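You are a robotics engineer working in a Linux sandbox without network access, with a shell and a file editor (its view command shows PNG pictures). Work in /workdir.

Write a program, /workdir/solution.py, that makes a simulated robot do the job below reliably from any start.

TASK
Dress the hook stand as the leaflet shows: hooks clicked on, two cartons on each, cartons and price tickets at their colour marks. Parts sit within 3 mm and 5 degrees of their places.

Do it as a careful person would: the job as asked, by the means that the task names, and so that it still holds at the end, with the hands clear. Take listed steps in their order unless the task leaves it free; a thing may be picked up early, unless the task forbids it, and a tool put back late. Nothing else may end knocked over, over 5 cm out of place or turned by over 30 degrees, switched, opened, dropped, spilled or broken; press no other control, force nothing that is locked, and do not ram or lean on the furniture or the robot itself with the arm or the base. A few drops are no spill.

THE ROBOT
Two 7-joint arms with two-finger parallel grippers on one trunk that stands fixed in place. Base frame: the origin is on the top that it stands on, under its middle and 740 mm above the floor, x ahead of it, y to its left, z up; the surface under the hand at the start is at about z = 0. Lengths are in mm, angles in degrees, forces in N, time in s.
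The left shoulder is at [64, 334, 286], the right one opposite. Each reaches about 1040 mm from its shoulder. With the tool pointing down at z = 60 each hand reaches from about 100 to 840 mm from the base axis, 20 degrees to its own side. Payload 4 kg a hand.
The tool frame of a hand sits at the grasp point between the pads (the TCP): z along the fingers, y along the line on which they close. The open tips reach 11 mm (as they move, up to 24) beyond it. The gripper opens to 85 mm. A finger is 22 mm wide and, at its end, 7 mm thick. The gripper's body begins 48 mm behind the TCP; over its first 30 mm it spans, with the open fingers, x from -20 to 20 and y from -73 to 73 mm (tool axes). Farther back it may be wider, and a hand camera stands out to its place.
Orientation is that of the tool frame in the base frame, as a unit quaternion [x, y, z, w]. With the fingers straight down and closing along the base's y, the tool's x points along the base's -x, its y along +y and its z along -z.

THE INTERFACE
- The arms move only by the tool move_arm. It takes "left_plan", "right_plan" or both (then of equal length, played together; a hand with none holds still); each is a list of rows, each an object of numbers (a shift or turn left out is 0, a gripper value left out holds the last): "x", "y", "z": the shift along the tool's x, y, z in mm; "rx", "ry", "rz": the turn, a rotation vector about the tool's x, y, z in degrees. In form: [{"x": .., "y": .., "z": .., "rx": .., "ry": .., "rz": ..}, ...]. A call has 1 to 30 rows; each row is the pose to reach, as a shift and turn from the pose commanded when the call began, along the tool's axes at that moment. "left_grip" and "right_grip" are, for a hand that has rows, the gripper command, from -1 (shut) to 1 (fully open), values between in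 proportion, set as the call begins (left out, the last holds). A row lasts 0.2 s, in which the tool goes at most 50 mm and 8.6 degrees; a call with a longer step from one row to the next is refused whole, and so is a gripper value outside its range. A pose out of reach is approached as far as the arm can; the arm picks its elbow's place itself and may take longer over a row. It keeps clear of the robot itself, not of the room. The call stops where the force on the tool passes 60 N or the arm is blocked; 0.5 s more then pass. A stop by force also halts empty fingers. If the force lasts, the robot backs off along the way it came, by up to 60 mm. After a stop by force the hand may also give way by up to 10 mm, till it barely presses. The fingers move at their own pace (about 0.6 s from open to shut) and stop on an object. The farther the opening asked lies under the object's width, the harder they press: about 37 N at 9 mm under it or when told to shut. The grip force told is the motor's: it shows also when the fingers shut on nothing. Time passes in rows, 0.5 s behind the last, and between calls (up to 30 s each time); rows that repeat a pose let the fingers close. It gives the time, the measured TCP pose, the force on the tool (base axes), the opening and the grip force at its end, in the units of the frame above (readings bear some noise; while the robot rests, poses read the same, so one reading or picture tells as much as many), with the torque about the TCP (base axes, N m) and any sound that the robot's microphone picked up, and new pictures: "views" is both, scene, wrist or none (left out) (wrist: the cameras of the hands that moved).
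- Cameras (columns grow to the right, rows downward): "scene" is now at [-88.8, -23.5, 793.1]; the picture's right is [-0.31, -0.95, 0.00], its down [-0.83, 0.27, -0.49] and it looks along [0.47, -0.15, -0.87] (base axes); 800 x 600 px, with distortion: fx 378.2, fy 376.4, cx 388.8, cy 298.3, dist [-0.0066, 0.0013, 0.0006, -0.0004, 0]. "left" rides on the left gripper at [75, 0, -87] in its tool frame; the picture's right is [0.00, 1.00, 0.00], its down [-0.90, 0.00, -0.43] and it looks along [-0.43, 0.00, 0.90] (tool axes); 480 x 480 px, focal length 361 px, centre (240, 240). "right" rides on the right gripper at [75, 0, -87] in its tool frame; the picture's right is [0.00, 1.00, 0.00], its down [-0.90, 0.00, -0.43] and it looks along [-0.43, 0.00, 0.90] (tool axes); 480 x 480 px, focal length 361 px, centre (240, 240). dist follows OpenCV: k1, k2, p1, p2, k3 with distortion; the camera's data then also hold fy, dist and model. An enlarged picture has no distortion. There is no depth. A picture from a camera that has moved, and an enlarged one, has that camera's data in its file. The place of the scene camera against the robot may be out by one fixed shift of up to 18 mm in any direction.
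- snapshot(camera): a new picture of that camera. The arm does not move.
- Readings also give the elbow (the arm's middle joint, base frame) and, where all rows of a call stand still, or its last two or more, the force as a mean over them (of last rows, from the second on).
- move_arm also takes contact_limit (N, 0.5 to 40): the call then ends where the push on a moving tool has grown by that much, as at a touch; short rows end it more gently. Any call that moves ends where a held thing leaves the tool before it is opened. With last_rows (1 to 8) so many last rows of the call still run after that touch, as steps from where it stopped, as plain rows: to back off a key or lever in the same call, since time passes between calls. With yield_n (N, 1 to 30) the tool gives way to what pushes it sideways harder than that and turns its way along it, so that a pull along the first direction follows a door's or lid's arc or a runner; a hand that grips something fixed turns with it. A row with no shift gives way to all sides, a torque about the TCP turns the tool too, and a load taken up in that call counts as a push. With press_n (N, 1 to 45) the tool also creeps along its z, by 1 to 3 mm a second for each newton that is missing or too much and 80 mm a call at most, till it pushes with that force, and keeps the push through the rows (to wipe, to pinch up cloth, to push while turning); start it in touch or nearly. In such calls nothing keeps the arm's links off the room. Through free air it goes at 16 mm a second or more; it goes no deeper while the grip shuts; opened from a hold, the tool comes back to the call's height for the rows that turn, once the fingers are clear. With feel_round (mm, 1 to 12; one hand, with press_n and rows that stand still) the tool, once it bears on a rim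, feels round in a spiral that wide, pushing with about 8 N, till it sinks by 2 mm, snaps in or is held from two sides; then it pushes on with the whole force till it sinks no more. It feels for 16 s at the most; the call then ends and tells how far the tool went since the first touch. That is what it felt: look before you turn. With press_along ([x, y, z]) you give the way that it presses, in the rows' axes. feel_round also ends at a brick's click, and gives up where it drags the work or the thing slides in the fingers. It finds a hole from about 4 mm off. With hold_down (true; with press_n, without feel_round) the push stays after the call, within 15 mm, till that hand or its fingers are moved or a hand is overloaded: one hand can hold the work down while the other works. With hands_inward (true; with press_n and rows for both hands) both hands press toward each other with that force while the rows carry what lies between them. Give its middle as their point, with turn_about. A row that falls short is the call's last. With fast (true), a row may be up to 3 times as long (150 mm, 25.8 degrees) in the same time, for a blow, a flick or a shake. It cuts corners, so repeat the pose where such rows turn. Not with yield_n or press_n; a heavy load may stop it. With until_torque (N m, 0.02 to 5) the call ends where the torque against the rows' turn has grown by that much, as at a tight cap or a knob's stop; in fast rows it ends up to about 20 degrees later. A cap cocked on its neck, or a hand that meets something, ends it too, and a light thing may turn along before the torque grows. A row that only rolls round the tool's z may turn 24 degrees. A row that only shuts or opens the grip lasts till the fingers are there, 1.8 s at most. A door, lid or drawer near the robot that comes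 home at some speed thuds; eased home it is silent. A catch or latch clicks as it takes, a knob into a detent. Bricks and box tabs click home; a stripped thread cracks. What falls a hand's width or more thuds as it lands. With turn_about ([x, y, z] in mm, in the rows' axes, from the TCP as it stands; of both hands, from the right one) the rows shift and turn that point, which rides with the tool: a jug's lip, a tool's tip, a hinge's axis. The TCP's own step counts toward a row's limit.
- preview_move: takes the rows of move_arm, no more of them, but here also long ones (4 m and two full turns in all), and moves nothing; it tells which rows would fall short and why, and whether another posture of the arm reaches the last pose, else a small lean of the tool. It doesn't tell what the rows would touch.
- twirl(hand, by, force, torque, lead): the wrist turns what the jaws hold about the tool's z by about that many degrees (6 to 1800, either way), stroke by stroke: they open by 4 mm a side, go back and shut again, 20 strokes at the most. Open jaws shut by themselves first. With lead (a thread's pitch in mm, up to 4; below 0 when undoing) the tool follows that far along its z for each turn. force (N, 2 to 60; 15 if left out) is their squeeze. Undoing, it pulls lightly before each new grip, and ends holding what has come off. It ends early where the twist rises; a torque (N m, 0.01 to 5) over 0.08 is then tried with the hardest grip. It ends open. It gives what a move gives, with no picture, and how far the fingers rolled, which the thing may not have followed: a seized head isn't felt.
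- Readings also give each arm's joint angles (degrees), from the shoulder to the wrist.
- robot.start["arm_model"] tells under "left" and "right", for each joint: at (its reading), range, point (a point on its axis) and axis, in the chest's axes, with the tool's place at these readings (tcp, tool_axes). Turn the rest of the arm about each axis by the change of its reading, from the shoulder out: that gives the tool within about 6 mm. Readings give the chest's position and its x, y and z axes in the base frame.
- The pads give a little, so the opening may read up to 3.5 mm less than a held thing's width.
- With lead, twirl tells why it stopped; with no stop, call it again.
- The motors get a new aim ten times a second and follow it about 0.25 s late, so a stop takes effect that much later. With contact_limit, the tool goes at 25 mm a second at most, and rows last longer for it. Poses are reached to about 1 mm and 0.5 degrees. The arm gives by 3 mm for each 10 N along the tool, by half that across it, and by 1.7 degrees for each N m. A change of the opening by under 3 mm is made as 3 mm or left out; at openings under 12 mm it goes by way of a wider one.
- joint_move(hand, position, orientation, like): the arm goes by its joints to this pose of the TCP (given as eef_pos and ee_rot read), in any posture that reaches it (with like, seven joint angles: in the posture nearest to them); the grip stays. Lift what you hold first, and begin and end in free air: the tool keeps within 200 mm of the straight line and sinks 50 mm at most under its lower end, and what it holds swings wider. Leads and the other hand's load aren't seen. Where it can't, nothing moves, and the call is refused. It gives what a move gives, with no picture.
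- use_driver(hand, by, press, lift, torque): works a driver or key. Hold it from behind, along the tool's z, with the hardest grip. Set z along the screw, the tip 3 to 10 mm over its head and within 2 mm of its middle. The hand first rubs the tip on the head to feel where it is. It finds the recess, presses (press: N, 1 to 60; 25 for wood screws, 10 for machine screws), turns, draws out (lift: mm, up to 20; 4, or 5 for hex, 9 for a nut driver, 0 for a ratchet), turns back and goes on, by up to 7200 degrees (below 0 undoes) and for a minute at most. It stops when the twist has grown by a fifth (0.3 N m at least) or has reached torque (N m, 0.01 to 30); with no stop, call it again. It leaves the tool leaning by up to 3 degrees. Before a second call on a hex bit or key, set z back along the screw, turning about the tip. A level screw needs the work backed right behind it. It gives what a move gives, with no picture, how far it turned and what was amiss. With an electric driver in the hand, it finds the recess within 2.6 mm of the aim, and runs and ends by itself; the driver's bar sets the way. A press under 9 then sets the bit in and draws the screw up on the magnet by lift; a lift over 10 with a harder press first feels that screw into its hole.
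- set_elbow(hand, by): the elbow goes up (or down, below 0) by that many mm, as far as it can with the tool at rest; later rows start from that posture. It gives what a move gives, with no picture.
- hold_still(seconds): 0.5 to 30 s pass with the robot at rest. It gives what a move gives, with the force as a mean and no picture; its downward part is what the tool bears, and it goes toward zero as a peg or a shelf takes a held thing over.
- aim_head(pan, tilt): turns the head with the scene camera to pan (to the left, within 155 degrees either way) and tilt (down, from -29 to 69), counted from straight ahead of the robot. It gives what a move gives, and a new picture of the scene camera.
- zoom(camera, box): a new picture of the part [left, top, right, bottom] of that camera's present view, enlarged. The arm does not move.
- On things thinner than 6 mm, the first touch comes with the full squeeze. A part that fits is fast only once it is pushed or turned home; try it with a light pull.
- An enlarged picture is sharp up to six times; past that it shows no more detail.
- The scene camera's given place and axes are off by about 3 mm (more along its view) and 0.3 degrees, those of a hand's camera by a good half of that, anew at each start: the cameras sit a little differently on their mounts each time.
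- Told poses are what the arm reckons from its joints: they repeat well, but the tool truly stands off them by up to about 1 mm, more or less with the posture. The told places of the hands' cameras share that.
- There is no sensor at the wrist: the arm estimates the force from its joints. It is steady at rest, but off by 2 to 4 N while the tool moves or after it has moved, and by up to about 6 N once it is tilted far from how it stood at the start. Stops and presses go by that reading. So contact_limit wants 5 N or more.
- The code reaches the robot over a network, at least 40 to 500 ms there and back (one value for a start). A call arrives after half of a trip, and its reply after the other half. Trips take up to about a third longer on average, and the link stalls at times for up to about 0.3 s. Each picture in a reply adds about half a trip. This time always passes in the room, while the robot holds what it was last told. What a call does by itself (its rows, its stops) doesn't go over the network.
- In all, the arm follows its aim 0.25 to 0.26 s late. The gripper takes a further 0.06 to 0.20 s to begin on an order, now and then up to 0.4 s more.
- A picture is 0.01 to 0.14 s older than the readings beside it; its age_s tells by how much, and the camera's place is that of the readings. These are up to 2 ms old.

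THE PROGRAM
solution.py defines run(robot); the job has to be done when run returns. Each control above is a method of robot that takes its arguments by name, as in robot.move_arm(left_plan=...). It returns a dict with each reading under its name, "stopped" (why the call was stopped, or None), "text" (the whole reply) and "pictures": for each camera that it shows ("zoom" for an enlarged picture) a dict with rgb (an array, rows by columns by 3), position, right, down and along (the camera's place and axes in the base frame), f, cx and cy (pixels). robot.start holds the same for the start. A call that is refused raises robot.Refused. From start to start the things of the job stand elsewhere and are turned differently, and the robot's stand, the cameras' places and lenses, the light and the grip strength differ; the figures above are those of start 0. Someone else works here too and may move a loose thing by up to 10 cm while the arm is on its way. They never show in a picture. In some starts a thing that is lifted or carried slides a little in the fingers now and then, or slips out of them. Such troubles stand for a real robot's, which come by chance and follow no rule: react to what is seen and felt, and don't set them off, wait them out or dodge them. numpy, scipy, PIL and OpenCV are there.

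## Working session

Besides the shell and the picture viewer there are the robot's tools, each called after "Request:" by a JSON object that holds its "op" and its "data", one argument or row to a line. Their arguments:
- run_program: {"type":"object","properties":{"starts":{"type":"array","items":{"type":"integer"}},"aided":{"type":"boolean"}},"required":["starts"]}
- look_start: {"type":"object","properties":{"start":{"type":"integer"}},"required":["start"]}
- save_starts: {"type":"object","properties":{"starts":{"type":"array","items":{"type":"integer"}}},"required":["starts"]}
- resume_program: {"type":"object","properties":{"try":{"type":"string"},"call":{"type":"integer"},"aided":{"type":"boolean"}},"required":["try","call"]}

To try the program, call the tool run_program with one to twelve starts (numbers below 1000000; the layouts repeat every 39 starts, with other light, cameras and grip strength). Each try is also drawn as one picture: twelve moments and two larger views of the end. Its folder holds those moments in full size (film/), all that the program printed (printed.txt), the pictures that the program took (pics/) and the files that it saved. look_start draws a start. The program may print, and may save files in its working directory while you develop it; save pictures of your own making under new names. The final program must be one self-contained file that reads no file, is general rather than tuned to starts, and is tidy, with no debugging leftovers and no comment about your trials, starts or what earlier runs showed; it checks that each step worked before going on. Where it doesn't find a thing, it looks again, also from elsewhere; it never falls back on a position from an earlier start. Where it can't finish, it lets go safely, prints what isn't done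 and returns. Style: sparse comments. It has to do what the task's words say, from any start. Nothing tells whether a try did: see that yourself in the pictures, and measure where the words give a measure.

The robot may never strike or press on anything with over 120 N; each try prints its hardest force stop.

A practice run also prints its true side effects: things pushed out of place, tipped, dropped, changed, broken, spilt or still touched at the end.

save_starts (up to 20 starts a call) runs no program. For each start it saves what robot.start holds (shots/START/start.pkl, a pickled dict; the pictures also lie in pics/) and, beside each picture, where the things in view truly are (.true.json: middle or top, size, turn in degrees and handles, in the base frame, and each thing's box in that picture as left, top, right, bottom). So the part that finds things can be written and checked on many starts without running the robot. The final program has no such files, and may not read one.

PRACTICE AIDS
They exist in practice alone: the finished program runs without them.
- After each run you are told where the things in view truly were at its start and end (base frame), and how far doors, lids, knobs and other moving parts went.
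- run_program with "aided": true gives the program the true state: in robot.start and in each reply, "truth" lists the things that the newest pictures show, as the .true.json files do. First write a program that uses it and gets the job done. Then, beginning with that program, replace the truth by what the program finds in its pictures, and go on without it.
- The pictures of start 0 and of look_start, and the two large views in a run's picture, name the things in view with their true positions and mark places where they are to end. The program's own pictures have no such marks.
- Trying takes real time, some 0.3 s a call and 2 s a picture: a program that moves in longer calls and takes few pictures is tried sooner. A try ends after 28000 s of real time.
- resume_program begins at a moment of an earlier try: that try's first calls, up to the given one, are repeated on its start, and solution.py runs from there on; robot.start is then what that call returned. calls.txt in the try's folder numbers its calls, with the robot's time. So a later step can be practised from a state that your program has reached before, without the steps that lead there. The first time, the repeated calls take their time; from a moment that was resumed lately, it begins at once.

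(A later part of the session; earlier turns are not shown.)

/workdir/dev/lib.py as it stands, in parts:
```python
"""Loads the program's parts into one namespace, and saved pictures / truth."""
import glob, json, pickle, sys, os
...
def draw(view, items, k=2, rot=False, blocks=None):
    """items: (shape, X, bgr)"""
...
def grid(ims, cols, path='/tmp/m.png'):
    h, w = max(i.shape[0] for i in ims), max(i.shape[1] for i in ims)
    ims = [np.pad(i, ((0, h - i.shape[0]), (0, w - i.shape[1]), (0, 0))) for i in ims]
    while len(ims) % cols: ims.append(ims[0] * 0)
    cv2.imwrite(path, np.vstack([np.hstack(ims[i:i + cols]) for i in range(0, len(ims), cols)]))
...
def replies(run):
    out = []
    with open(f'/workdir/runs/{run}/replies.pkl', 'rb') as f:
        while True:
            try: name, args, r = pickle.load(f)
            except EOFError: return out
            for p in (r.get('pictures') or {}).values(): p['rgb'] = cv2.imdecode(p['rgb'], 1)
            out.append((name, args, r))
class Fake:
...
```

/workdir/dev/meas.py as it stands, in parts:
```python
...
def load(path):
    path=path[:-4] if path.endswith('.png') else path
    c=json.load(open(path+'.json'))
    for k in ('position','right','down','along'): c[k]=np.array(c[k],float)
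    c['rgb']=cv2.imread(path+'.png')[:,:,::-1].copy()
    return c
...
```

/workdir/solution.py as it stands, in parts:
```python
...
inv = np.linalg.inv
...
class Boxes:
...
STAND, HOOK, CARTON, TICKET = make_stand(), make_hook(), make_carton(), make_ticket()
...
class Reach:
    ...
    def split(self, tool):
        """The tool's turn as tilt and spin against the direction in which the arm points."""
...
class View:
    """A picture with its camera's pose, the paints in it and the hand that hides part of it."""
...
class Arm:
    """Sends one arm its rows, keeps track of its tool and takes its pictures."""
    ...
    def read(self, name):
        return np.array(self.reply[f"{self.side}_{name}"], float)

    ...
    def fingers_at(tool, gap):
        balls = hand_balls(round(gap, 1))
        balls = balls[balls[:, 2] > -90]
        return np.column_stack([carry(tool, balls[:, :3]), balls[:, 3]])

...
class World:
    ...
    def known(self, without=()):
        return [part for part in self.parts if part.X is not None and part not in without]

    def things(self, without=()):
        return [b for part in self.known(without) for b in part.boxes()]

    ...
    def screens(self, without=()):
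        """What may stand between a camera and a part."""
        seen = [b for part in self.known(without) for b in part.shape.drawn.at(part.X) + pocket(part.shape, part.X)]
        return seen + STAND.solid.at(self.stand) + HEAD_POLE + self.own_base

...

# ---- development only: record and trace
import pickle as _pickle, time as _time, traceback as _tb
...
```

```bash
cd /workdir; cat runs/012_start0/trace.txt | cut -c1-170 | head -150
```

```text
[  2   16.4] travel [388.3, -421.4, 331.3, -64.7, 4.6, 179.8] [0.4 0.3] [-26.   7.  -9.  94.  -2.  82. -47.] sag 13
[  3   19.1] travel [465.0, -300.2, 332.1, -0.0, 4.3, 179.7] [0.8 0.3] [-14.  19. -26.  82.   8.  86. -12.] sag 48
[  4   21.8] travel [387.9, -181.1, 331.8, 65.1, 4.1, 179.9] [1.4 0.3] [ -8.  14. -44.  90.  12.  83.  28.] sag 62
[  4   21.8] calibrate [255.0, -301.7, -0.0, 0.0, -0.0, -0.0] [9.500e-01 1.403e+03 9.700e-01] ['red', 'green', 'blue', 'yellow'] [42. 42. 42. 42.] [42. 42. 42. 42.]
[  4   21.8]   found 284 metal [206.3, -530.4, 0.1, -14.8, 5.1, 0.4] [  0.77 271.     0.55]
[  4   21.8]   found 284 metal [372.7, -536.9, 0.5, -0.2, 5.2, 0.4] [  0.83 337.     0.55]
[  4   21.8]   found 168 green [232.6, -51.8, 7.6, 158.2, -0.1, -0.3] [  0.94 105.     0.75]
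[  4   21.8]   found 284 metal [325.2, -71.6, -0.1, 6.4, 4.9, -0.3] [  0.79 423.     0.59]
[  5   27.3] travel [101.6, -486.2, 312.1, -40.8, 4.4, 180.0] [1. 0.] [-58. -18.   8. 120.   5.  82.  25.] sag 33
[  5   27.3] hunt [   0. -400.   20.] 4
[  6   34.6] travel [103.5, -137.1, 329.9, 139.7, -35.4, -179.9] [2.5 0.2] [  1. -13. -17. 124. -33.  91. 129.] sag 33
[  6   34.6]   found 168 blue [132.1, -11.7, 8.0, 158.8, -0.0, -0.0] [ 0.98 48.    0.95]
[  6   34.6] hunt [ 40. -80.  20.] 5
[  7   41.8] travel [235.3, -606.6, 327.1, -57.9, -35.4, 179.7] [2.5 0.3] [-70. -21.  -8. 129.  -8.  37.   8.] sag 29
[  7   41.8]   found 372 red [432.6, -699.2, -0.3, 57.8, -0.1, -0.1] [  0.9 104.    1. ]
[  7   41.8]   found 372 green [390.6, -616.6, -0.6, 23.6, -0.6, -0.1] [ 0.98 97.    0.92]
[  7   41.8]   found 372 blue [354.2, -727.5, -0.3, 68.2, 0.0, 0.2] [ 0.84 95.    0.91]
[  7   41.8]   found 372 yellow [284.1, -621.6, -0.1, -9.3, 0.0, -0.6] [ 1.   78.    0.98]
[  7   41.8]   found 284 metal [148.6, -624.3, 0.5, 7.5, 5.0, -0.2] [  0.88 136.     0.99]
[  7   41.8] hunt [ 280. -680.   20.] 10
[  8   48.5] travel [371.2, -4.7, 330.3, 99.1, -35.6, 179.7] [2.2 0.3] [ -5.  14. -35. 100. -30.  59.  84.] sag 51
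[  8   48.5]   found 372 red [293.9, 145.0, -0.5, 130.2, -0.3, 0.1] [ 1.   89.    0.98]
[  8   48.5]   found 168 red [164.4, -25.7, 6.8, 159.0, -1.5, 0.2] [ 0.96 93.    0.89]
[  8   48.5]   found 372 green [437.3, -4.4, -0.2, 48.4, -0.0, 0.0] [ 1.   48.    0.99]
[  8   48.5]   found 372 blue [355.6, 78.1, -0.1, 111.0, 0.3, -0.0] [ 0.85 48.    0.92]
[  8   48.5]   found 372 yellow [313.4, 247.2, -0.6, 138.0, -0.1, -0.2] [  0.98 102.     1.  ]
[  8   48.5] hunt [360.  80.  20.] 15
[ 10   59.4] travel [-113.5, -583.0, 410.4, 152.6, -15.6, 179.8] [2. 0.] [-96.  -1.  13.  91.  16.  93. -98.] sag 8
[ 10   59.4] hunt [ -80. -600.   20.] 15
[ 11   62.1] travel [-70.8, -800.3, 409.0, -147.8, -15.6, -180.0] [1.2 0.2] [-96.  16.   3.  71.  11.  83. -49.] sag 2
[ 11   62.1] hunt [ -40. -780.   20.] 15
[ 13   71.6] travel [97.0, 9.1, 338.6, 155.4, -55.7, -179.8] [5.1 0.3] [  1.  22. -53. 110. -38.  75. 118.] sag 107
[ 14   73.7] hunt [-100.  100.   20.] 15
[ 16   85.1] travel [-111.9, -519.4, 410.8, 146.4, -15.5, -179.9] [2.4 0. ] [ -74.  -11.   31.   98.   20.   96. -108.] sag 53
[ 16   85.1] hunt [ -80. -540.   20.] 15
[ 17   91.6] travel [425.3, -847.4, 337.9, -11.4, -15.5, 179.8] [2.9 0.1] [-59.  38.   4.  48. -14.  84.  50.] sag 2
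[ 17   91.6] hunt [ 400. -840.   20.] 15
[ 18   94.6] travel [98.0, -836.5, 373.1, -54.3, 4.6, -179.8] [1.1 0.2] [-76.  31.  18.  53.  -7. 101.  37.] sag 27
[ 18   94.6] hunt [   0. -700.   20.] 15
[ 19   97.5] travel [-124.5, -775.6, 372.1, -112.5, 4.3, -179.8] [0.  0.2] [-95.  28.  34.  60. -14.  99.  11.] sag 55
[ 19   97.5] hunt [ -60. -620.   20.] 15
[ 19   97.5] ===== hook at the red mark
[ 19   97.5] take metal [325.2, -71.6, -0.1, 6.4, 4.9, -0.3] worth 24.0 lean [0.0, 20.0, 180.0] 52 None
[ 20  104.3] travel [334.3, -69.1, 136.0, 6.4, 25.0, 179.7] [3.1 0. ] [ 10.  44. -40.  93.  11.  72. -45.] sag 127
[ 21  106.0]   part [324.2, -71.6, -0.4, 6.0, 4.9, -0.5] [  0.69 108.     0.7 ] 1.2
[ 23  112.0]   gap 30.0 [0.5 0.1]
[ 26  117.3] travel [263.8, -432.4, 242.7, -0.1, 20.2, 179.9] [1.9 0.2] [-18.   8.  -0. 114.   6.  77.  16.] sag 6
[ 26  117.3]   load [0.9, -0.3, 1.3, 0.6, 0.2, 0.2] [  0.99 134.     1.  ]
[ 26  117.3] stand [254.9, -301.1, -0.2, 0.1, -0.0, -0.0] [  0.9  191.     0.95] 0 0.0
[ 27  118.6]   load [-0.0, -0.2, 0.0, 0.2, 0.1, 0.3] [  1. 138.   1.]
[ 27  118.6] stand [254.8, -301.4, -0.3, 0.0, -0.0, 0.0] [  0.89 189.     0.95] 0 0.0
[ 27  118.6]   line up [0.1, 1.4, 0.4, 0.7, -0.0, 0.3] 2.5
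[ 31  124.4] stand [254.5, -301.3, -0.4, 0.0, -0.0, 0.0] [  0.89 169.     0.95] 0 0.0
[ 31  124.4]   examine [0.6, 0.3, 1.8, -0.7, 0.0, 0.4] [  1. 124.   1.]
[ 32  126.9]   ! stopped in row 3 (right hand): the force on the tool changed by as much as was asked; the commanded pose now lies on the row's line, as far along as t ['
[ 32  126.9]   press [-0.1, -1.0, -0.4, -0.2, -0.1, 0.4] [-0.3  0.5  2.4] True
[ 34  128.9] stand [254.5, -301.6, -0.4, 0.1, -0.0, -0.0] [  0.9  177.     0.95] 0 0.0
[ 34  128.9]   examine [0.0, -0.0, -0.7, -0.7, -2.9, 0.2] [  0.98 116.     1.  ]
[ 34  128.9] ===== hook at the green mark
[ 34  128.9] take metal [148.6, -624.3, 0.5, 7.5, 5.0, -0.2] worth 22.0 lean [0.0, 10.0, 180.0] 52 None
[ 35  131.6] travel [156.0, -622.3, 137.7, 7.1, 15.0, 179.6] [1.3 0.4] [-44.  19.  18. 123.  12.  44.  59.] sag 28
[ 35  131.6]   part [147.5, -624.1, 0.3, 7.3, 5.0, -0.1] [  0.75 132.     0.51] 1.2
[ 37  137.8]   gap 30.0 [1.1 0.3]
[ 40  142.7] travel [260.0, -345.5, 243.3, -0.1, 10.2, -179.7] [1.2 0.3] [-18.  -2. -13. 122.   0.  70.   4.] sag 2
[ 40  142.7]   load [1.6, -0.6, 0.0, -0.2, -0.4, 0.2] [  1. 139.   1.]
[ 40  142.7] stand [254.6, -301.7, -0.2, 0.0, 0.0, 0.0] [  0.92 212.     1.  ] 0 0.0
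[ 41  144.0]   load [0.0, -0.1, -0.0, 0.1, -0.2, 0.3] [  0.97 138.     1.  ]
[ 41  144.0] stand [254.6, -301.9, -0.1, 0.1, -0.0, 0.0] [  0.96 197.     1.  ] 0 0.0
[ 41  144.0]   line up [-0.1, -1.2, 0.0, 0.2, -0.2, 0.3] 1.3
[ 45  149.7] stand [254.8, -301.8, -0.1, 0.1, -0.0, 0.0] [  0.94 171.     1.  ] 0 0.0
[ 45  149.7]   examine [0.7, -0.2, 1.8, -0.8, -0.1, -0.1] [  0.97 124.     1.  ]
[ 46  152.2]   ! stopped in row 3 (right hand): the force on the tool changed by as much as was asked; the commanded pose now lies on the row's line, as far along as t ['
[ 46  152.2]   press [-0.4, -0.5, 0.1, 0.2, -0.1, -0.1] [-0.1 -0.2  4.4] True
[ 48  154.4] stand [255.0, -301.6, 0.1, 0.1, -0.1, 0.0] [  0.93 189.     0.99] 0 0.0
[ 48  154.4]   examine [0.0, 0.1, -0.2, -0.4, -2.8, 0.1] [  0.92 116.     1.  ]
[ 48  154.4] ===== hook at the blue mark
[ 48  154.4] take metal [372.7, -536.9, 0.5, -0.2, 5.2, 0.4] worth 17.1 lean [0.0, 40.0, 180.0] 52 None
[ 49  157.2] travel [390.3, -537.7, 135.5, 0.2, 45.2, -179.3] [0.9 0. ] [-23.  53.  -3.  73.  16.  97.  15.] sag 16
[ 49  157.2]   part [373.1, -536.5, 0.5, -1.0, 5.1, 0.2] [ 0.7  60.    0.28] 0.8
[ 51  163.7]   gap 30.0 [0.8 0.2]
[ 54  168.4] travel [267.0, -259.8, 238.7, 0.3, 40.1, -180.0] [2.5 0.1] [  0.  24. -13. 105.  -4.  91. -12.] sag 34
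[ 54  168.4]   load [-0.1, -1.0, -0.3, 0.9, -0.4, -0.1] [  0.98 128.     1.  ]
[ 54  168.4] stand [255.5, -301.8, 0.3, 0.1, 0.0, -0.0] [  0.94 157.     1.  ] 0 0.0
[ 55  169.9]   load [-0.1, -0.1, -0.0, 0.1, 0.0, 0.0] [  0.98 128.     1.  ]
[ 55  169.9] stand [255.2, -301.5, 0.2, 0.0, 0.0, -0.0] [  0.95 131.     1.  ] 0 0.0
[ 55  169.9]   line up [1.4, -0.6, 0.1, 0.1, -0.3, -0.1] 1.6
[ 59  175.3] stand [255.1, -301.6, 0.2, 0.0, 0.0, -0.0] [  0.94 175.     1.  ] 0 0.0
[ 59  175.3]   examine [0.2, 0.0, 1.1, 0.3, -0.4, -0.1] [  1. 120.   1.]
[ 60  177.8]   ! stopped in row 3 (right hand): the force on the tool changed by as much as was asked; the commanded pose now lies on the row's line, as far along as t ['
[ 60  177.8]   press [-0.1, -0.6, 0.4, -0.1, 0.2, 0.2] [-1.1  1.7  2.3] True
[ 62  179.8] stand [255.1, -301.6, 0.1, 0.0, -0.0, -0.0] [  0.94 197.     0.99] 0 0.0
[ 62  179.8]   examine [0.1, -0.2, -0.1, 0.4, -0.9, -0.1] [  0.97 116.     1.  ]
[ 62  179.8] ===== hook at the yellow mark
[ 62  179.8] take metal [205.9, -530.3, -0.1, -14.9, 5.1, 0.4] worth 2.0 lean [-90.0, 8.0, 180.0] 36.3 [189.2, -740.0, 0.6, 0.0, 5.0, -0.0]
[ 63  184.2] travel [207.6, -535.2, 141.3, -105.9, 8.5, 174.8] [1.4 0.2] [-38.  15.  23. 128. -11.  49. -36.] sag 31
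[ 63  184.2]   part [206.5, -529.9, -0.5, -14.8, 5.1, 0.4] [  0.81 161.     0.73] 0.9
[ 65  190.2]   gap 14.8 [1.4 0.4]
[ 68  194.1] travel [193.6, -744.5, 158.6, -90.5, 8.1, 175.4] [2.1 0.5] [-56.  33.  23.  93. -10.  66.  -8.] sag 53
[ 68  194.1]   load [-0.9, -0.1, 1.4, 0.1, -0.5, -0.2] [  0.8  148.     0.36]
[ 73  200.9] ===== hook at the yellow mark
[ 73  200.9] take metal [190.2, -740.2, 0.4, 1.5, 5.2, 0.0] worth 23.0 lean [0.0, 15.0, 180.0] 52 None
[ 74  204.3] travel [200.0, -739.0, 137.2, 1.6, 20.1, -179.6] [1.2 0.3] [-55.  34.   6.  96.  16.  61.  52.] sag 10
[ 74  204.3]   part [189.5, -740.3, 0.1, 0.1, 5.1, 0.1] [  0.76 120.     0.45] 2.2
[ 76  210.2]   gap 30.0 [0.5 0.4]
[ 79  216.2] travel [258.2, -172.8, 243.8, 0.4, 14.9, -179.9] [3.2 0.4] [ -2.   9. -36. 113.  -3.  72. -32.] sag 40
[ 79  216.2]   load [2.0, -1.0, 0.1, 0.5, -0.8, 0.1] [  0.99 138.     1.  ]
[ 79  216.2] stand [254.8, -301.9, -0.1, 0.0, -0.0, 0.0] [  0.88 173.     0.95] 0 0.0
[ 79  216.2]   found 168 yellow [196.3, -36.7, 8.1, 158.5, -0.0, -0.1] [ 0.89 54.    1.  ]
[ 80  217.4]   load [0.2, -0.1, 0.0, 0.1, -0.2, 0.2] [  0.97 138.     1.  ]
[ 80  217.4] stand [255.0, -301.8, -0.4, 0.1, -0.0, 0.0] [  0.88 160.     0.96] 0 0.0
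[ 80  217.4]   line up [1.0, -0.6, -0.6, -0.1, -0.3, -0.0] 1.3
[ 84  223.0] stand [254.8, -301.6, -0.5, 0.0, -0.0, 0.0] [  0.86 152.     0.94] 0 0.0
[ 84  223.0]   examine [0.5, -0.3, 1.7, 1.3, -0.2, -0.1] [  0.96 122.     0.76]
[ 85  225.5]   ! stopped in row 3 (right hand): the force on the tool changed by as much as was asked; the commanded pose now lies on the row's line, as far along as t ['
[ 85  225.5]   press [0.5, -1.4, -0.5, -0.3, 0.2, -0.0] [-0.5 -0.5  2.7] True
[ 87  227.5] stand [254.8, -301.6, -0.6, 0.0, -0.1, 0.0] [  0.87 156.     0.95] 0 0.0
[ 87  227.5]   examine [0.3, -0.3, 0.0, 1.2, -2.1, -0.3] [  0.97 116.     0.84]
[ 87  227.5] ===== back red carton
[ 87  227.5] take red [293.9, 145.0, -0.5, 130.2, -0.3, 0.1] worth 24.0 lean [0.0, 20.0, 180.0] 76 None
[ 88  232.0] travel [289.7, 146.9, 131.2, 130.5, 19.8, -179.7] [2.3 0.2] [ 51.  56. -49.  71.  51.  88.  28.] sag 149
[ 89  233.9]   part [294.5, 145.1, -0.9, 129.4, 0.1, 0.1] [  1.   135.     0.95] 1.1
[ 91  239.1]   gap 51.2 [0.6 0.2]
[ 94  245.8] travel [360.4, -431.5, 267.0, 0.2, 19.6, 179.8] [1.2 0.4] [ 2. 18. 22. 97. -0. 85. 20.] sag 32
[ 94  245.8]   load [-0.3, -1.5, -2.2, -0.1, -3.2, -0.2] [  0.94 109.     0.9 ]
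[ 94  245.8] stand [255.0, -301.6, -0.0, 0.1, -0.0, -0.0] [  0.98 162.     1.  ] 40 40.0
[ 95  247.8]   load [0.4, -0.7, 0.3, 0.2, 0.2, -0.4] [  0.83 109.     0.89]
[ 95  247.8] stand [255.0, -301.6, 0.2, 0.1, -0.0, -0.0] [  0.92 105.     1.  ] 28 28.0
[ 95  247.8]   line up [-0.9, 0.7, 0.6, 0.0, 0.5, -0.2] 1.4
[ 96  251.8]   load [-0.1, -0.1, 0.1, 0.1, 0.0, -0.1] [  0.77 110.     0.8 ]
[ 96  251.8] stand [254.9, -301.5, -0.0, -0.0, -0.0, -0.0] [ 0.88 76.    0.96] 13 13.0
[ 96  251.8]   line up [0.1, -1.4, -0.1, 0.2, 0.0, -0.4] 1.4
[ 99  256.4] stand [254.8, -301.5, 0.1, -0.0, 0.0, -0.0] [  0.84 132.     0.94] 0 0.0
[ 99  256.4]   examine [1.2, 0.5, -2.5, -0.5, 1.1, 0.2] [  0.84 133.     0.64]
[ 99  256.4] ===== back green carton
[ 99  256.4] take green [438.0, -5.1, -0.4, 48.6, -0.1, 0.0] worth 23.0 lean [0.0, 25.0, 180.0] 76 None
[100  259.8] travel [441.2, -1.6, 132.6, 48.5, 25.0, -179.8] [0.8 0.2] [42. 54.  1. 57.  2. 93.  6.] sag 5
[100  259.8]   part [436.4, -4.8, -0.7, 48.0, -0.1, -0.0] [  0.99 126.     0.82] 1.9
[102  265.1]   gap 50.8 [2.2 0.3]
[105  270.3] travel [361.4, -346.7, 265.9, 0.4, 24.9, -179.6] [3.1 0.4] [11. 21. 19. 95. -3. 90.  9.] sag 29
[105  270.3]   load [-2.0, -2.3, -1.5, 0.2, -2.9, -0.7] [  0.82 112.     0.81]
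[105  270.3] stand [255.1, -301.7, -0.0, 0.0, -0.0, -0.0] [  0.96 190.     0.99] 52 52.0
[106  272.3]   load [0.1, -0.1, 0.0, 0.1, -0.1, -0.0] [  0.81 113.     0.82]
[106  272.3] stand [255.0, -301.4, -0.1, 0.0, -0.0, 0.0] [  0.89 121.     1.  ] 42 42.0
[106  272.3]   line up [-0.3, -0.1, -0.2, 0.1, -0.0, -0.0] 0.5
[107  276.2]   load [-8.1, 1.3, 1.0, 0.2, 6.1, 0.9] [  0.75 105.     0.8 ]
[107  276.2] stand [254.8, -298.2, -0.1, -0.0, -0.0, 0.0] [ 0.97 36.    1.  ] 0 0.0
[107  276.2]   line up [-7.1, -1.6, 1.7, 0.4, 6.0, 0.9] 7.9
[108  277.4]   load [-0.4, 0.1, -0.0, -0.0, 0.4, 0.1] [  0.74 105.     0.75]
[108  277.4] stand [254.9, -301.6, 0.0, 0.1, 0.0, -0.0] [ 1. 34.  1.] 18 18.0
[108  277.4]   line up [-0.7, 3.2, -0.0, -0.2, 0.7, 0.2] 3.3
```

View /workdir/runs/012_start0/film.png

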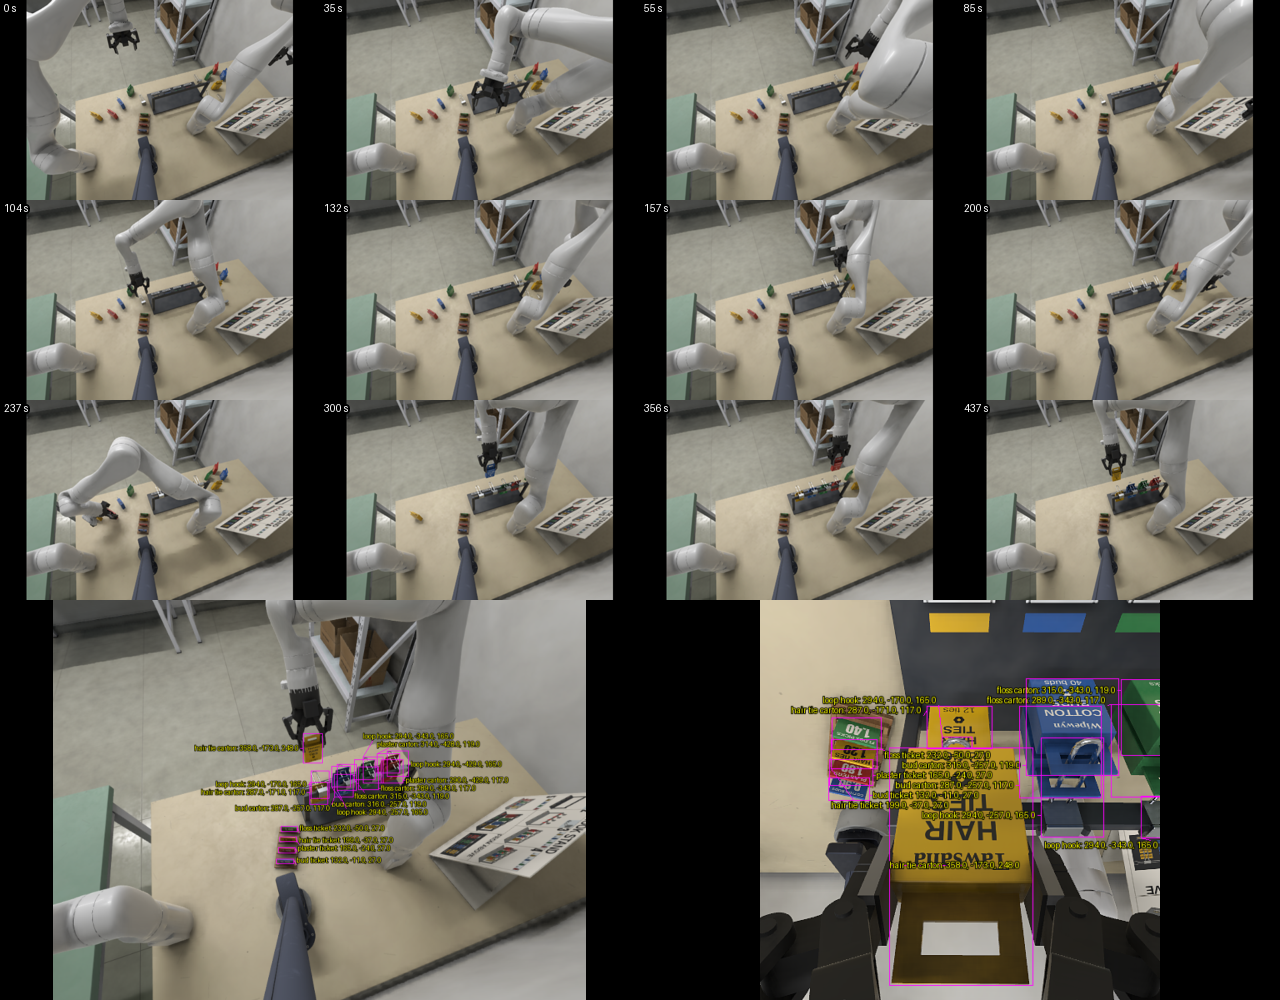

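```bash
cd /workdir; cat runs/012_start0/trace.txt | cut -c1-130 | tail -n +151 | grep -v "travel\|take\| gap\| part \[" | head -120
```

```text
[109  279.0]   load [-0.0, 0.0, -0.2, -0.0, -0.6, 0.0] [  0.7  105.     0.73]
[109  279.0] stand [254.7, -301.5, 0.1, 0.1, -0.0, 0.0] [ 1. 34.  1.] 29 29.0
[109  279.0]   line up [-0.1, 0.5, -0.6, -0.2, -0.5, 0.0] 1.3
[112  284.0] stand [254.9, -301.7, 0.1, 0.1, -0.0, -0.0] [  0.85 116.     1.  ] 21 21.0
[112  284.0]   examine [2.4, 0.2, -4.6, -1.2, -1.8, 0.2] [  0.83 126.     0.69]
[112  284.0] ===== back blue carton
[118  299.5]   load [-1.5, -0.9, -1.0, -0.0, -1.2, 0.2] [  0.82 116.     0.92]
[118  299.5] stand [254.8, -301.6, 0.0, 0.0, -0.0, 0.0] [  0.91 216.     0.98] 55 55.0
[119  301.6]   load [-0.0, 0.1, -0.1, -0.1, -0.1, 0.1] [  0.95 116.     0.92]
[119  301.6] stand [255.2, -301.6, 0.1, 0.0, -0.0, 0.0] [  0.89 122.     0.98] 42 42.0
[119  301.6]   line up [-1.1, -0.1, 0.2, -0.3, -0.0, -0.1] 1.3
[120  305.6]   load [-0.2, -0.0, 0.0, -0.1, 0.2, 0.0] [  0.8  117.     0.89]
[120  305.6] stand [255.0, -301.5, 0.2, 0.0, -0.0, -0.0] [ 1. 35.  1.] 19 19.0
[120  305.6]   line up [0.7, 0.1, 0.4, 0.2, 0.2, -0.0] 1.2
[123  310.4] stand [254.8, -301.6, 0.2, 0.1, -0.0, -0.0] [  0.95 120.     0.99] 21 21.0
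[123  310.4]   examine [4.6, 0.1, -0.7, -0.3, -1.1, 0.2] [  0.92 124.     0.86]
[123  310.4] ===== back yellow carton
[129  327.3]   load [-0.7, -1.1, -0.8, 0.1, -1.3, 0.1] [  0.76 117.     0.98]
[129  327.3] stand [255.2, -301.8, -0.1, 0.1, -0.0, 0.0] [  0.95 131.     0.97] 38 38.0
[130  329.3]   load [0.1, 0.1, -0.1, 0.0, -0.3, 0.1] [  0.93 118.     0.98]
[130  329.3] stand [255.2, -301.7, -0.0, 0.1, -0.0, 0.0] [  0.78 101.     0.96] 28 28.0
[130  329.3]   line up [-0.0, 0.2, -0.0, 0.1, -0.6, 0.4] 1.2
[131  333.4]   load [0.0, -0.1, 0.1, 0.0, 0.1, -0.0] [  0.83 118.     0.9 ]
[131  333.4] stand [254.6, -301.9, -0.1, 0.1, -0.0, 0.0] [ 0.81 63.    0.95] 0 0.0
[131  333.4]   line up [0.8, -0.1, 0.7, 0.2, 0.1, 0.0] 1.2
[134  338.0] stand [255.1, -301.8, -0.2, 0.1, -0.0, 0.0] [  0.79 114.     0.92] 0 0.0
[134  338.0]   examine [4.3, 0.3, -0.8, 0.1, -1.4, 0.2] [  0.98 126.     0.72]
[134  338.0] ===== front red carton
[141  355.9]   load [-1.6, -1.6, -0.1, 0.1, -0.9, -0.2] [  0.9  118.     0.91]
[141  355.9] stand [255.0, -301.5, 0.2, 0.0, -0.0, -0.0] [  0.97 144.     1.  ] 40 40.0
[142  357.9]   load [-0.6, 0.5, -0.6, 0.1, -0.4, 0.3] [  0.63 116.     0.92]
[142  357.9] stand [254.7, -301.8, 0.1, 0.0, -0.0, -0.0] [ 0.86 85.    1.  ] 28 28.0
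[142  357.9]   line up [-1.2, 0.6, -0.8, 0.2, -0.4, 0.2] 2.1
[143  361.3]   load [0.1, -0.2, 0.0, 0.1, -0.2, -0.2] [  0.68 116.     0.9 ]
[143  361.3] stand [255.1, -301.4, 0.1, -0.0, -0.0, -0.0] [ 0.98 49.    1.  ] 28 28.0
[143  361.3]   line up [0.8, 0.1, 0.6, 0.3, -0.2, 0.2] 1.1
[146  366.4] stand [255.1, -301.4, 0.0, 0.0, -0.0, 0.0] [  0.83 117.     0.96] 31 31.0
[146  366.4]   examine [4.1, 0.5, -0.8, -0.6, -1.3, 0.1] [  0.71 124.     0.86]
[146  366.4] ===== front green carton
[152  378.3]   load [-0.7, -1.4, -0.5, 0.1, -1.1, -0.3] [  0.91 118.     0.8 ]
[152  378.3] stand [255.1, -301.8, -0.1, 0.1, -0.0, 0.0] [  0.92 127.     1.  ] 52 52.0
[153  380.2]   load [0.2, 0.0, 0.1, 0.2, -0.2, 0.0] [  0.77 118.     0.81]
[153  380.2] stand [255.0, -301.7, -0.2, 0.0, -0.0, -0.0] [ 0.72 95.    1.  ] 42 42.0
[153  380.2]   line up [0.1, -0.5, -0.8, 0.5, -0.1, -0.3] 1.1
[154  383.1]   load [-0.1, -0.0, -0.1, 0.2, -0.1, -0.0] [  0.71 118.     0.79]
[154  383.1] stand [255.0, -301.6, 0.1, 0.0, 0.0, -0.0] [ 1. 17.  1.] 40 40.0
[154  383.1]   line up [0.4, 0.5, 0.9, 0.2, -0.4, 0.2] 1.2
[157  388.1] stand [255.0, -301.6, -0.3, 0.0, -0.0, 0.0] [ 0.96 82.    1.  ] 43 43.0
[157  388.1]   examine [4.9, -0.4, -0.4, -0.4, -1.3, 0.1] [  0.73 126.     0.8 ]
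[157  388.1] ===== front blue carton
[163  402.0]   load [-2.2, -1.2, -0.5, 0.0, -1.1, 0.0] [  0.79 118.     0.93]
[163  402.0] stand [254.6, -301.5, -0.1, -0.0, 0.0, -0.0] [  0.95 138.     0.99] 52 52.0
[164  404.0]   load [0.5, -0.0, -0.1, -0.0, -0.7, -0.0] [  0.78 116.     0.94]
[164  404.0] stand [254.9, -301.7, 0.2, 0.1, -0.0, 0.0] [  0.92 100.     1.  ] 42 42.0
[164  404.0]   line up [1.3, -1.6, -0.4, 0.1, -0.9, -0.0] 2.2
[165  406.9]   load [-0.1, -0.2, -0.1, 0.0, 0.2, -0.1] [  0.71 118.     0.92]
[165  406.9] stand [255.0, -301.8, 0.0, 0.1, -0.0, -0.0] [ 1.   23.    0.99] 40 40.0
[165  406.9]   line up [-0.6, 0.5, 0.2, -0.3, 0.3, -0.3] 1.1
[168  412.1] stand [254.9, -301.5, -0.0, 0.0, -0.0, 0.0] [  0.93 105.     0.97] 42 42.0
[168  412.1]   examine [1.7, -0.3, 0.0, 0.5, 1.6, 0.2] [  0.67 126.     0.9 ]
[168  412.1] ===== front yellow carton
[174  426.0]   load [-6.6, -1.4, -0.6, 0.0, 1.1, -0.2] [  0.71 107.     0.99]
[174  426.0] stand [255.0, -301.8, -0.1, 0.0, -0.0, 0.0] [  0.92 118.     0.97] 37 37.0
[175  428.4]   load [6.6, -1.3, -0.0, 0.3, -5.2, -0.8] [  0.67 111.     0.98]
[175  428.4] stand [255.1, -301.7, 0.0, 0.0, -0.0, 0.0] [ 0.89 89.    0.97] 28 28.0
[175  428.4]   line up [6.5, -2.6, -0.0, 0.3, -5.2, -1.1] 7.1
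[176  429.9]   load [-0.1, 2.7, 0.2, -0.0, 1.1, 1.6] [  0.69 110.     0.96]
[176  429.9] stand [255.0, -301.8, -0.2, 0.1, -0.0, -0.0] [ 0.98 96.    0.98] 28 28.0
[176  429.9]   line up [0.1, 3.0, -0.0, -0.3, 1.1, 1.5] 3.1
[177  431.4]   load [-6.2, -1.5, -5.5, -0.1, 2.9, -0.7] [  0.63 110.     0.99]
[177  431.4] stand [254.9, -301.6, -0.0, 0.1, -0.0, 0.0] [  0.92 107.     0.98] 28 28.0
[177  431.4]   line up [-6.3, -1.4, -4.8, 0.2, 2.9, -0.6] 8.6
[178  433.1]   load [5.3, 1.0, 5.1, -0.3, -3.5, 0.7] [  0.64 109.     0.97]
[178  433.1] stand [255.1, -301.7, -0.1, 0.1, -0.0, 0.0] [  0.96 102.     0.97] 28 28.0
[178  433.1]   line up [5.3, 1.2, 4.5, -0.2, -3.6, 0.7] 7.7
[179  434.7] TROUBLE the part won't line up
[180  437.0] Traceback (most recent call last):
  File "solution.py", line 1267, in dress
    self.do(job)
    ~~~~~~~^^^^^
  File "solution.py", line 1280, in do
    self.approach(job, plan.hold)
    ~~~~~~~~~~~~~^^^^^^^^^^^^^^^^
  File "solution.py", line 1381, in approach
    self.line_up(job.near)
    ~~~~~~~~~~~~^^^^^^^^^^
  File "solution.py", line 1391, in line_up
    raise Trouble("the part won't line up")
<run_path>.Trouble: the part won't line up

During handling of the above exception, another exception occurred:

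Traceback (most recent call last):
  File "solution.py", line 1511, in run
    _run(_Tap(robot))
    ~~~~^^^^^^^^^^^^^
  File "solution.py", line 1475, in run
    dresser.dress()
    ~~~~~~~~~~~~~^^
  File "solution.py", line 1272, in dress
    self.back_out()
    ~~~~~~~~~~~~~^^
  File "solution.py", line 1307, in back_out
    raise RuntimeError("load left")
RuntimeError: load left
```

```bash
cd /workdir; cat > dev/replay.py <<'EOF'
"""Replays a run's replies through the run's own solution.py; keeps, for each picture, the view and the world as it stood after it."""
import sys, pickle, copy, os, re
sys.path.insert(0, '/workdir/dev')
import lib
from lib import *
def snapshots(run):
    cache = f'/tmp/snap_{run}.pkl'
    if not os.path.exists(cache):
        src = open(f'/workdir/runs/{run}/solution.py').read().split('# ---- development only')[0]
        G = dict(note=lambda *a: None, six=six, __name__='old'); exec(src, G)
        R = Fake(run); out = {}; D = []
        kinds = {G['HOOK']: 'hook', G['CARTON']: 'carton', G['TICKET']: 'ticket'}
        class Tap:
            start, Refused = R.start, R.Refused
            def __getattr__(s, name):
                def call(**a):
                    keep(); return getattr(R, name)(**a)
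                return call
        def keep():
            if not D or not hasattr(D[0], 'world'): return
            d = D[0]; v = d.arm.view; r = R.log[min(R.i, len(R.log) - 1)][2]
            if v is None or d.arm.side not in (r.get('pictures') or {}): return
            out[R.i] = dict(side=d.arm.side, camera=v.camera, balance=v.balance, hand=v.hand, tool=v.camera @ inv(d.arm.mount), gap=d.arm.gap, stand=d.world.stand, in_hand=d.in_hand,
                parts=[(kinds[p.shape], p.paint, p.X, p is d.load, p.on_stand) for p in d.world.parts])
        init = G['Scout'].__init__
        def hook(s, robot): D.append(s); init(s, robot)
        G['Scout'].__init__ = hook
        try: G['run'](Tap())
        except BaseException as e: print('replay ended:', repr(e)[:100]); keep()
        pickle.dump(out, open(cache, 'wb'))
    return pickle.load(open(cache, 'rb'))
SH = dict(hook=HOOK, carton=CARTON, ticket=TICKET)
class Run:
    def __init__(s, run):
        s.snap, s.log = snapshots(run), replies(run)
    def view(s, n):
        d = s.snap[n]; v = View(s.log[n][2]['pictures'][d['side']], d['camera'], d['balance'], Arm.fingers_at(d['tool'], d['gap'])); v.d = d
        return v
    def world(s, n):
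        d = s.snap[n]; b = np.array([60., -330 if d['side'] == 'right' else 330, 286]); W = World(d['stand'], b, b * (1, -1, 1)); W.load = None
        W.top = (d['stand'][:2, 3] + (-490, -700), d['stand'][:2, 3] + (250, 700))
        for p, (k, c, X, held, on) in zip(W.parts, d['parts']):
            p.X, p.on_stand = X, on
            if held: W.load = p
        return W
    def show(s, n, k=1.25):
        v, W = s.view(n), s.world(n); im = draw(v, [], k)
        for p in W.known():
            im = np.where((d := draw(v, [(p.shape, p.X, (255, 0, 255) if p is W.load else (255, 255, 0))], k, blocks=Boxes(W.screens([p])))) != draw(v, [], k), d, im)
        im = np.where((d := draw(v, [(STAND, W.stand, (0, 255, 0))], k, blocks=Boxes(W.things()))) != draw(v, [], k), d, im)
        im = im[::-1, ::-1].copy(); cv2.putText(im, str(n), (5, 20), 0, .7, (255, 255, 255), 2)
        return im
if __name__ == '__main__':
    r = Run(sys.argv[1]); ns = [int(a) for a in sys.argv[2:]]; k = 1.25 if len(ns) < 7 else .94
    grid([r.show(n, k) for n in ns], 3 if len(ns) < 7 else 4)
EOF
python3 dev/replay.py 012_start0 106 107 112 174 175 177
```

```text
replay ended: RuntimeError('load left')
```

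View /tmp/m.png

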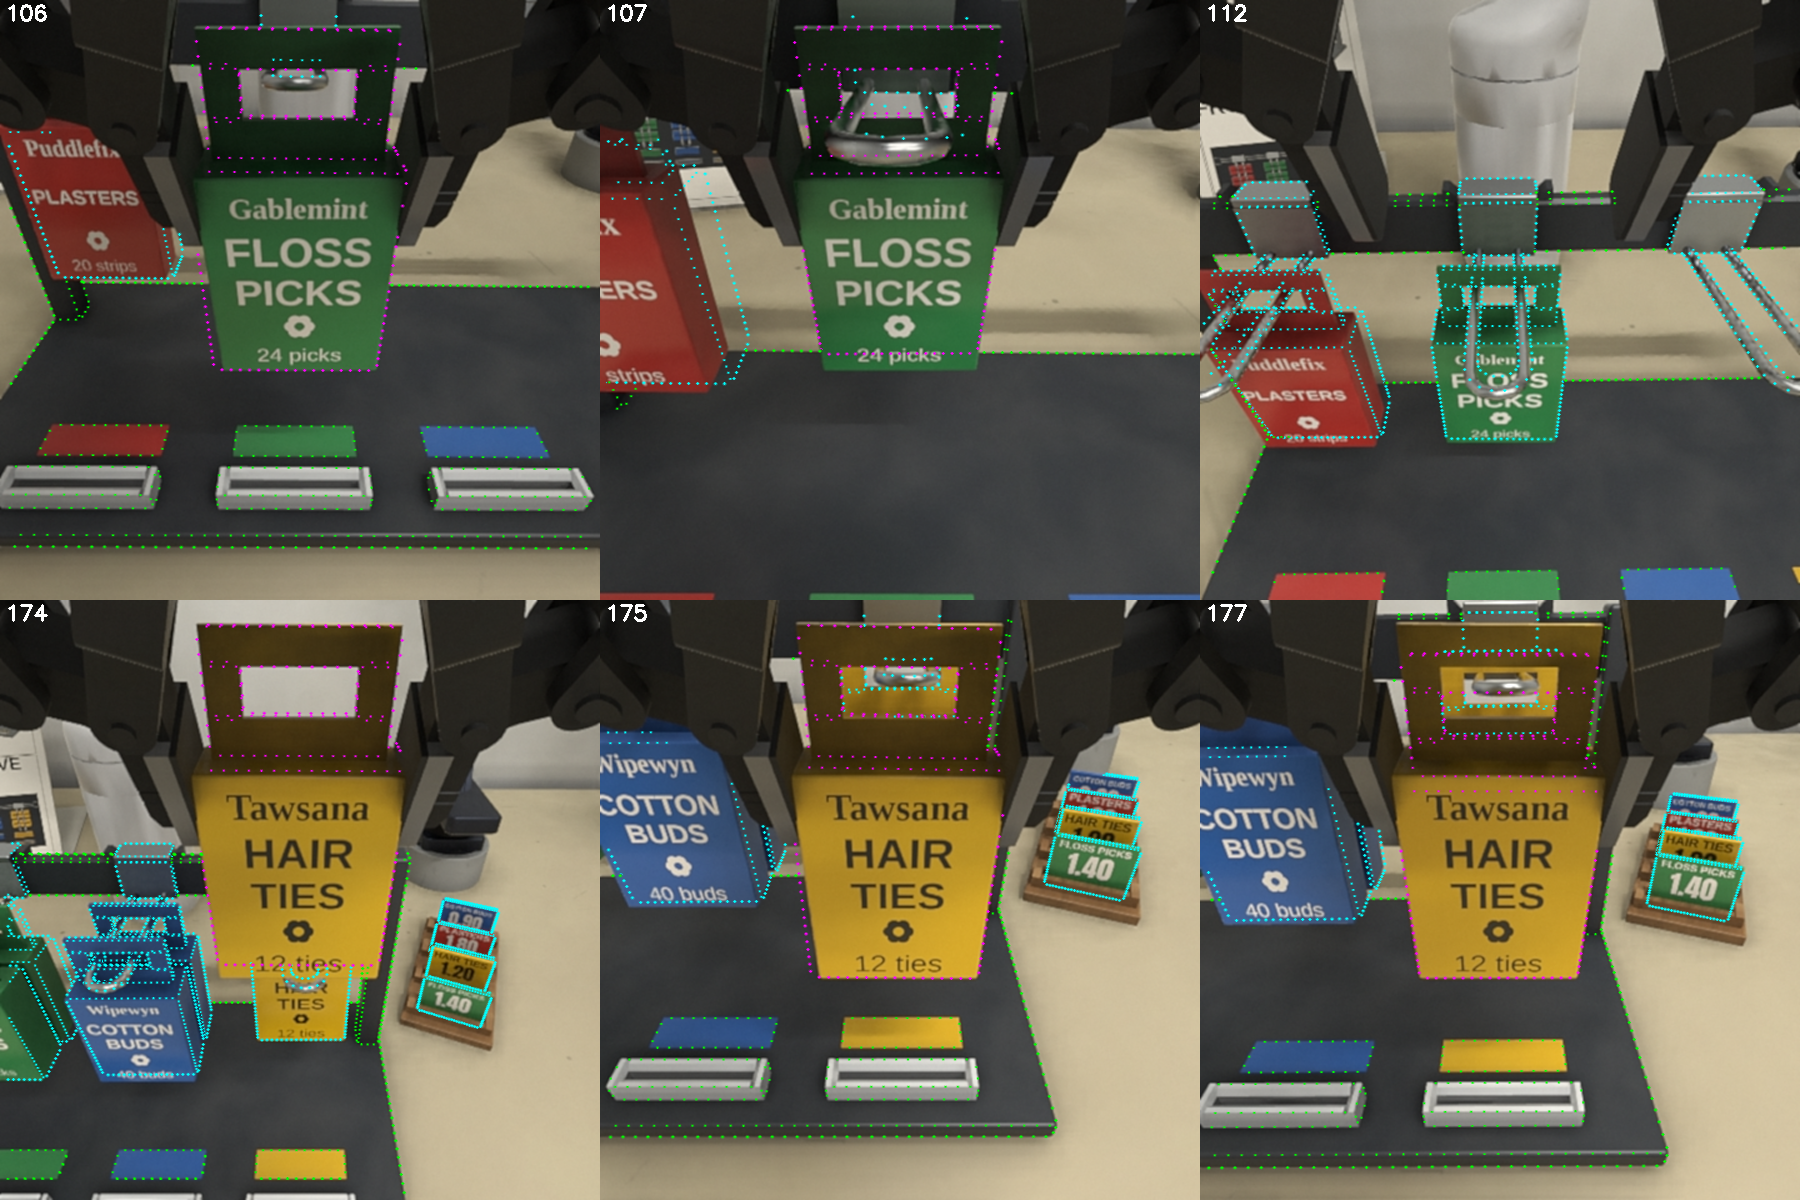

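```bash
cd /workdir; sed -n 18,52p dev/ba.py; python3 - <<'EOF'
import json,glob
seen={}
for f in glob.glob('/workdir/shots/[0-9]/pics/*.true.json'):
    for t in json.load(open(f))['things']:
        seen.setdefault(t['name'],set()).add(json.dumps({k:v for k,v in t.items() if k not in('centre','yaw','box','name')}))
for k,v in seen.items(): print(k,list(v)[:2])
EOF
python3 - <<'EOF'
import sys; sys.path.insert(0,'/workdir/dev')
from replay import *
r=Run('012_start0'); ims=[]
for n in (95,119,130):
    im=np.clip(255*(r.view(n).rgb[::-1,::-1,::-1]/255)**.6,0,255).astype(np.uint8)[0:320,130:350]
    ims.append(cv2.resize(im,None,fx=2.7,fy=2.7,interpolation=cv2.INTER_CUBIC))
grid(ims,3)
EOF
```

```text
        ok = (sc[n, j] > .12) & (np.abs(off[n, j]) < 2)
        J = np.zeros((len(P), len(names) + 6 * len(obs)))
        J[:, len(names) + 6 * k:len(names) + 6 * k + 6] = levers(X @ frame(shape.middle), P, aside)
        for i in n:
            if shape.side[idx[i]] != 0:
                J[i, names.index('wire.r')] = 1; J[i, names.index('wire.y')] = A[i, 1] * np.clip(shape.points[idx[i], 1] / 8, -1, 1)
                J[i, names.index('wire.z+')] = A[i, 2]; J[i, names.index('wire.x+')] = A[i, 0] * (shape.points[idx[i], 0] > 70)
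                J[i, names.index('wire.z-')] = A[i, 2] * shape.points[idx[i], 0] / 80
                continue
            g = groups[own[idx[i]]]; fa, fb = shape.face_a[idx[i]], shape.face_b[idx[i]]
            for f in (fa, fb):
                a = np.abs(f).argmax(); nm = 'y' if a == 1 else 'xyz'[a] + '+-'[int(f[a] < 0)]
                J[i, names.index(f'{g}.{nm}')] += f @ A[i]
            sight = unit(L[i] - carry(inv(X), v.eye))
            crease = fa @ sight < -.04 and fb @ sight < -.04
            J[i, names.index(f'{g}.r')] = -.293 * (fa + fb) @ A[i] if crease else 1 - (fa + fb) @ A[i]

        rows.append(J[ok]); rhs.append(off[n, j][ok]); W.append(1 / noise[ok] ** 2)
    J, r, W = np.vstack(rows), np.concatenate(rhs), np.concatenate(W)
    pr = np.concatenate([[1e5 if n in anchors else 1 for n in names], np.tile(1 / np.array(spread, float) ** 2, len(obs))])
    w = W.copy()
    for _ in range(8):
        H = J.T @ (J * w[:, None] / 10) + np.diag(pr); x = np.linalg.solve(H, J.T @ (w * r / 10))
        e = r - J @ x; w = W / (1 + W * e ** 2 * 2)
    sd = np.sqrt(np.diag(np.linalg.inv(H)))
    for g in list(dict.fromkeys(groups)) + ['wire']:
        print(g.ljust(8), '  '.join(f"{n.split('.')[1]} {x[i]:+.2f}({sd[i]:.2f})" for i, n in enumerate(names) if n.startswith(g + '.')))
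    print('mad before', np.median(np.abs(r)), 'after', np.median(np.abs(e)))
    return x[len(names):].reshape(-1, 6)
def old_view(path, gap):
    p = picture('/workdir/runs/' + path); C = camera_of(p); T = C @ inv(CAMERA)
    b = hand_balls(gap); b = b[b[:, 2] > -90]; b[:, :3] = carry(T, b[:, :3])
    s = start(0)['pictures']['right']
    v = View(p, C, View(s, camera_of(s)).balance, b); v.tool = T
    return v
plaster carton ['{"size": [54.0, 22.0, 97.0], "tilt": 0, "foot_top_z": [0.0, 97.0]}']
plaster ticket ['{"size": [50.0, 3.0, 38.0], "tilt": 0, "foot_top_z": [8.0, 46.0]}']
floss carton ['{"size": [54.0, 22.0, 97.0], "tilt": 0, "foot_top_z": [0.0, 97.0]}']
floss ticket ['{"size": [50.0, 3.0, 38.0], "tilt": 0, "foot_top_z": [8.0, 46.0]}']
bud carton ['{"size": [54.0, 22.0, 97.0], "tilt": 0, "foot_top_z": [0.0, 97.0]}']
bud ticket ['{"size": [50.0, 3.0, 38.0], "tilt": 0, "foot_top_z": [8.0, 46.0]}']
hair tie carton ['{"size": [54.0, 22.0, 97.0], "tilt": 0, "foot_top_z": [0.0, 97.0]}']
hair tie ticket ['{"size": [50.0, 3.0, 38.0], "tilt": 0, "foot_top_z": [8.0, 46.0]}']
loop hook ['{"size": [30.0, 92.0, 28.0], "tilt": 5, "foot_top_z": [-7.0, 29.0]}']
hook stand ['{"size": [380.0, 170.0, 180.0], "tilt": 0, "foot_top_z": [0.0, 180.0]}']
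```

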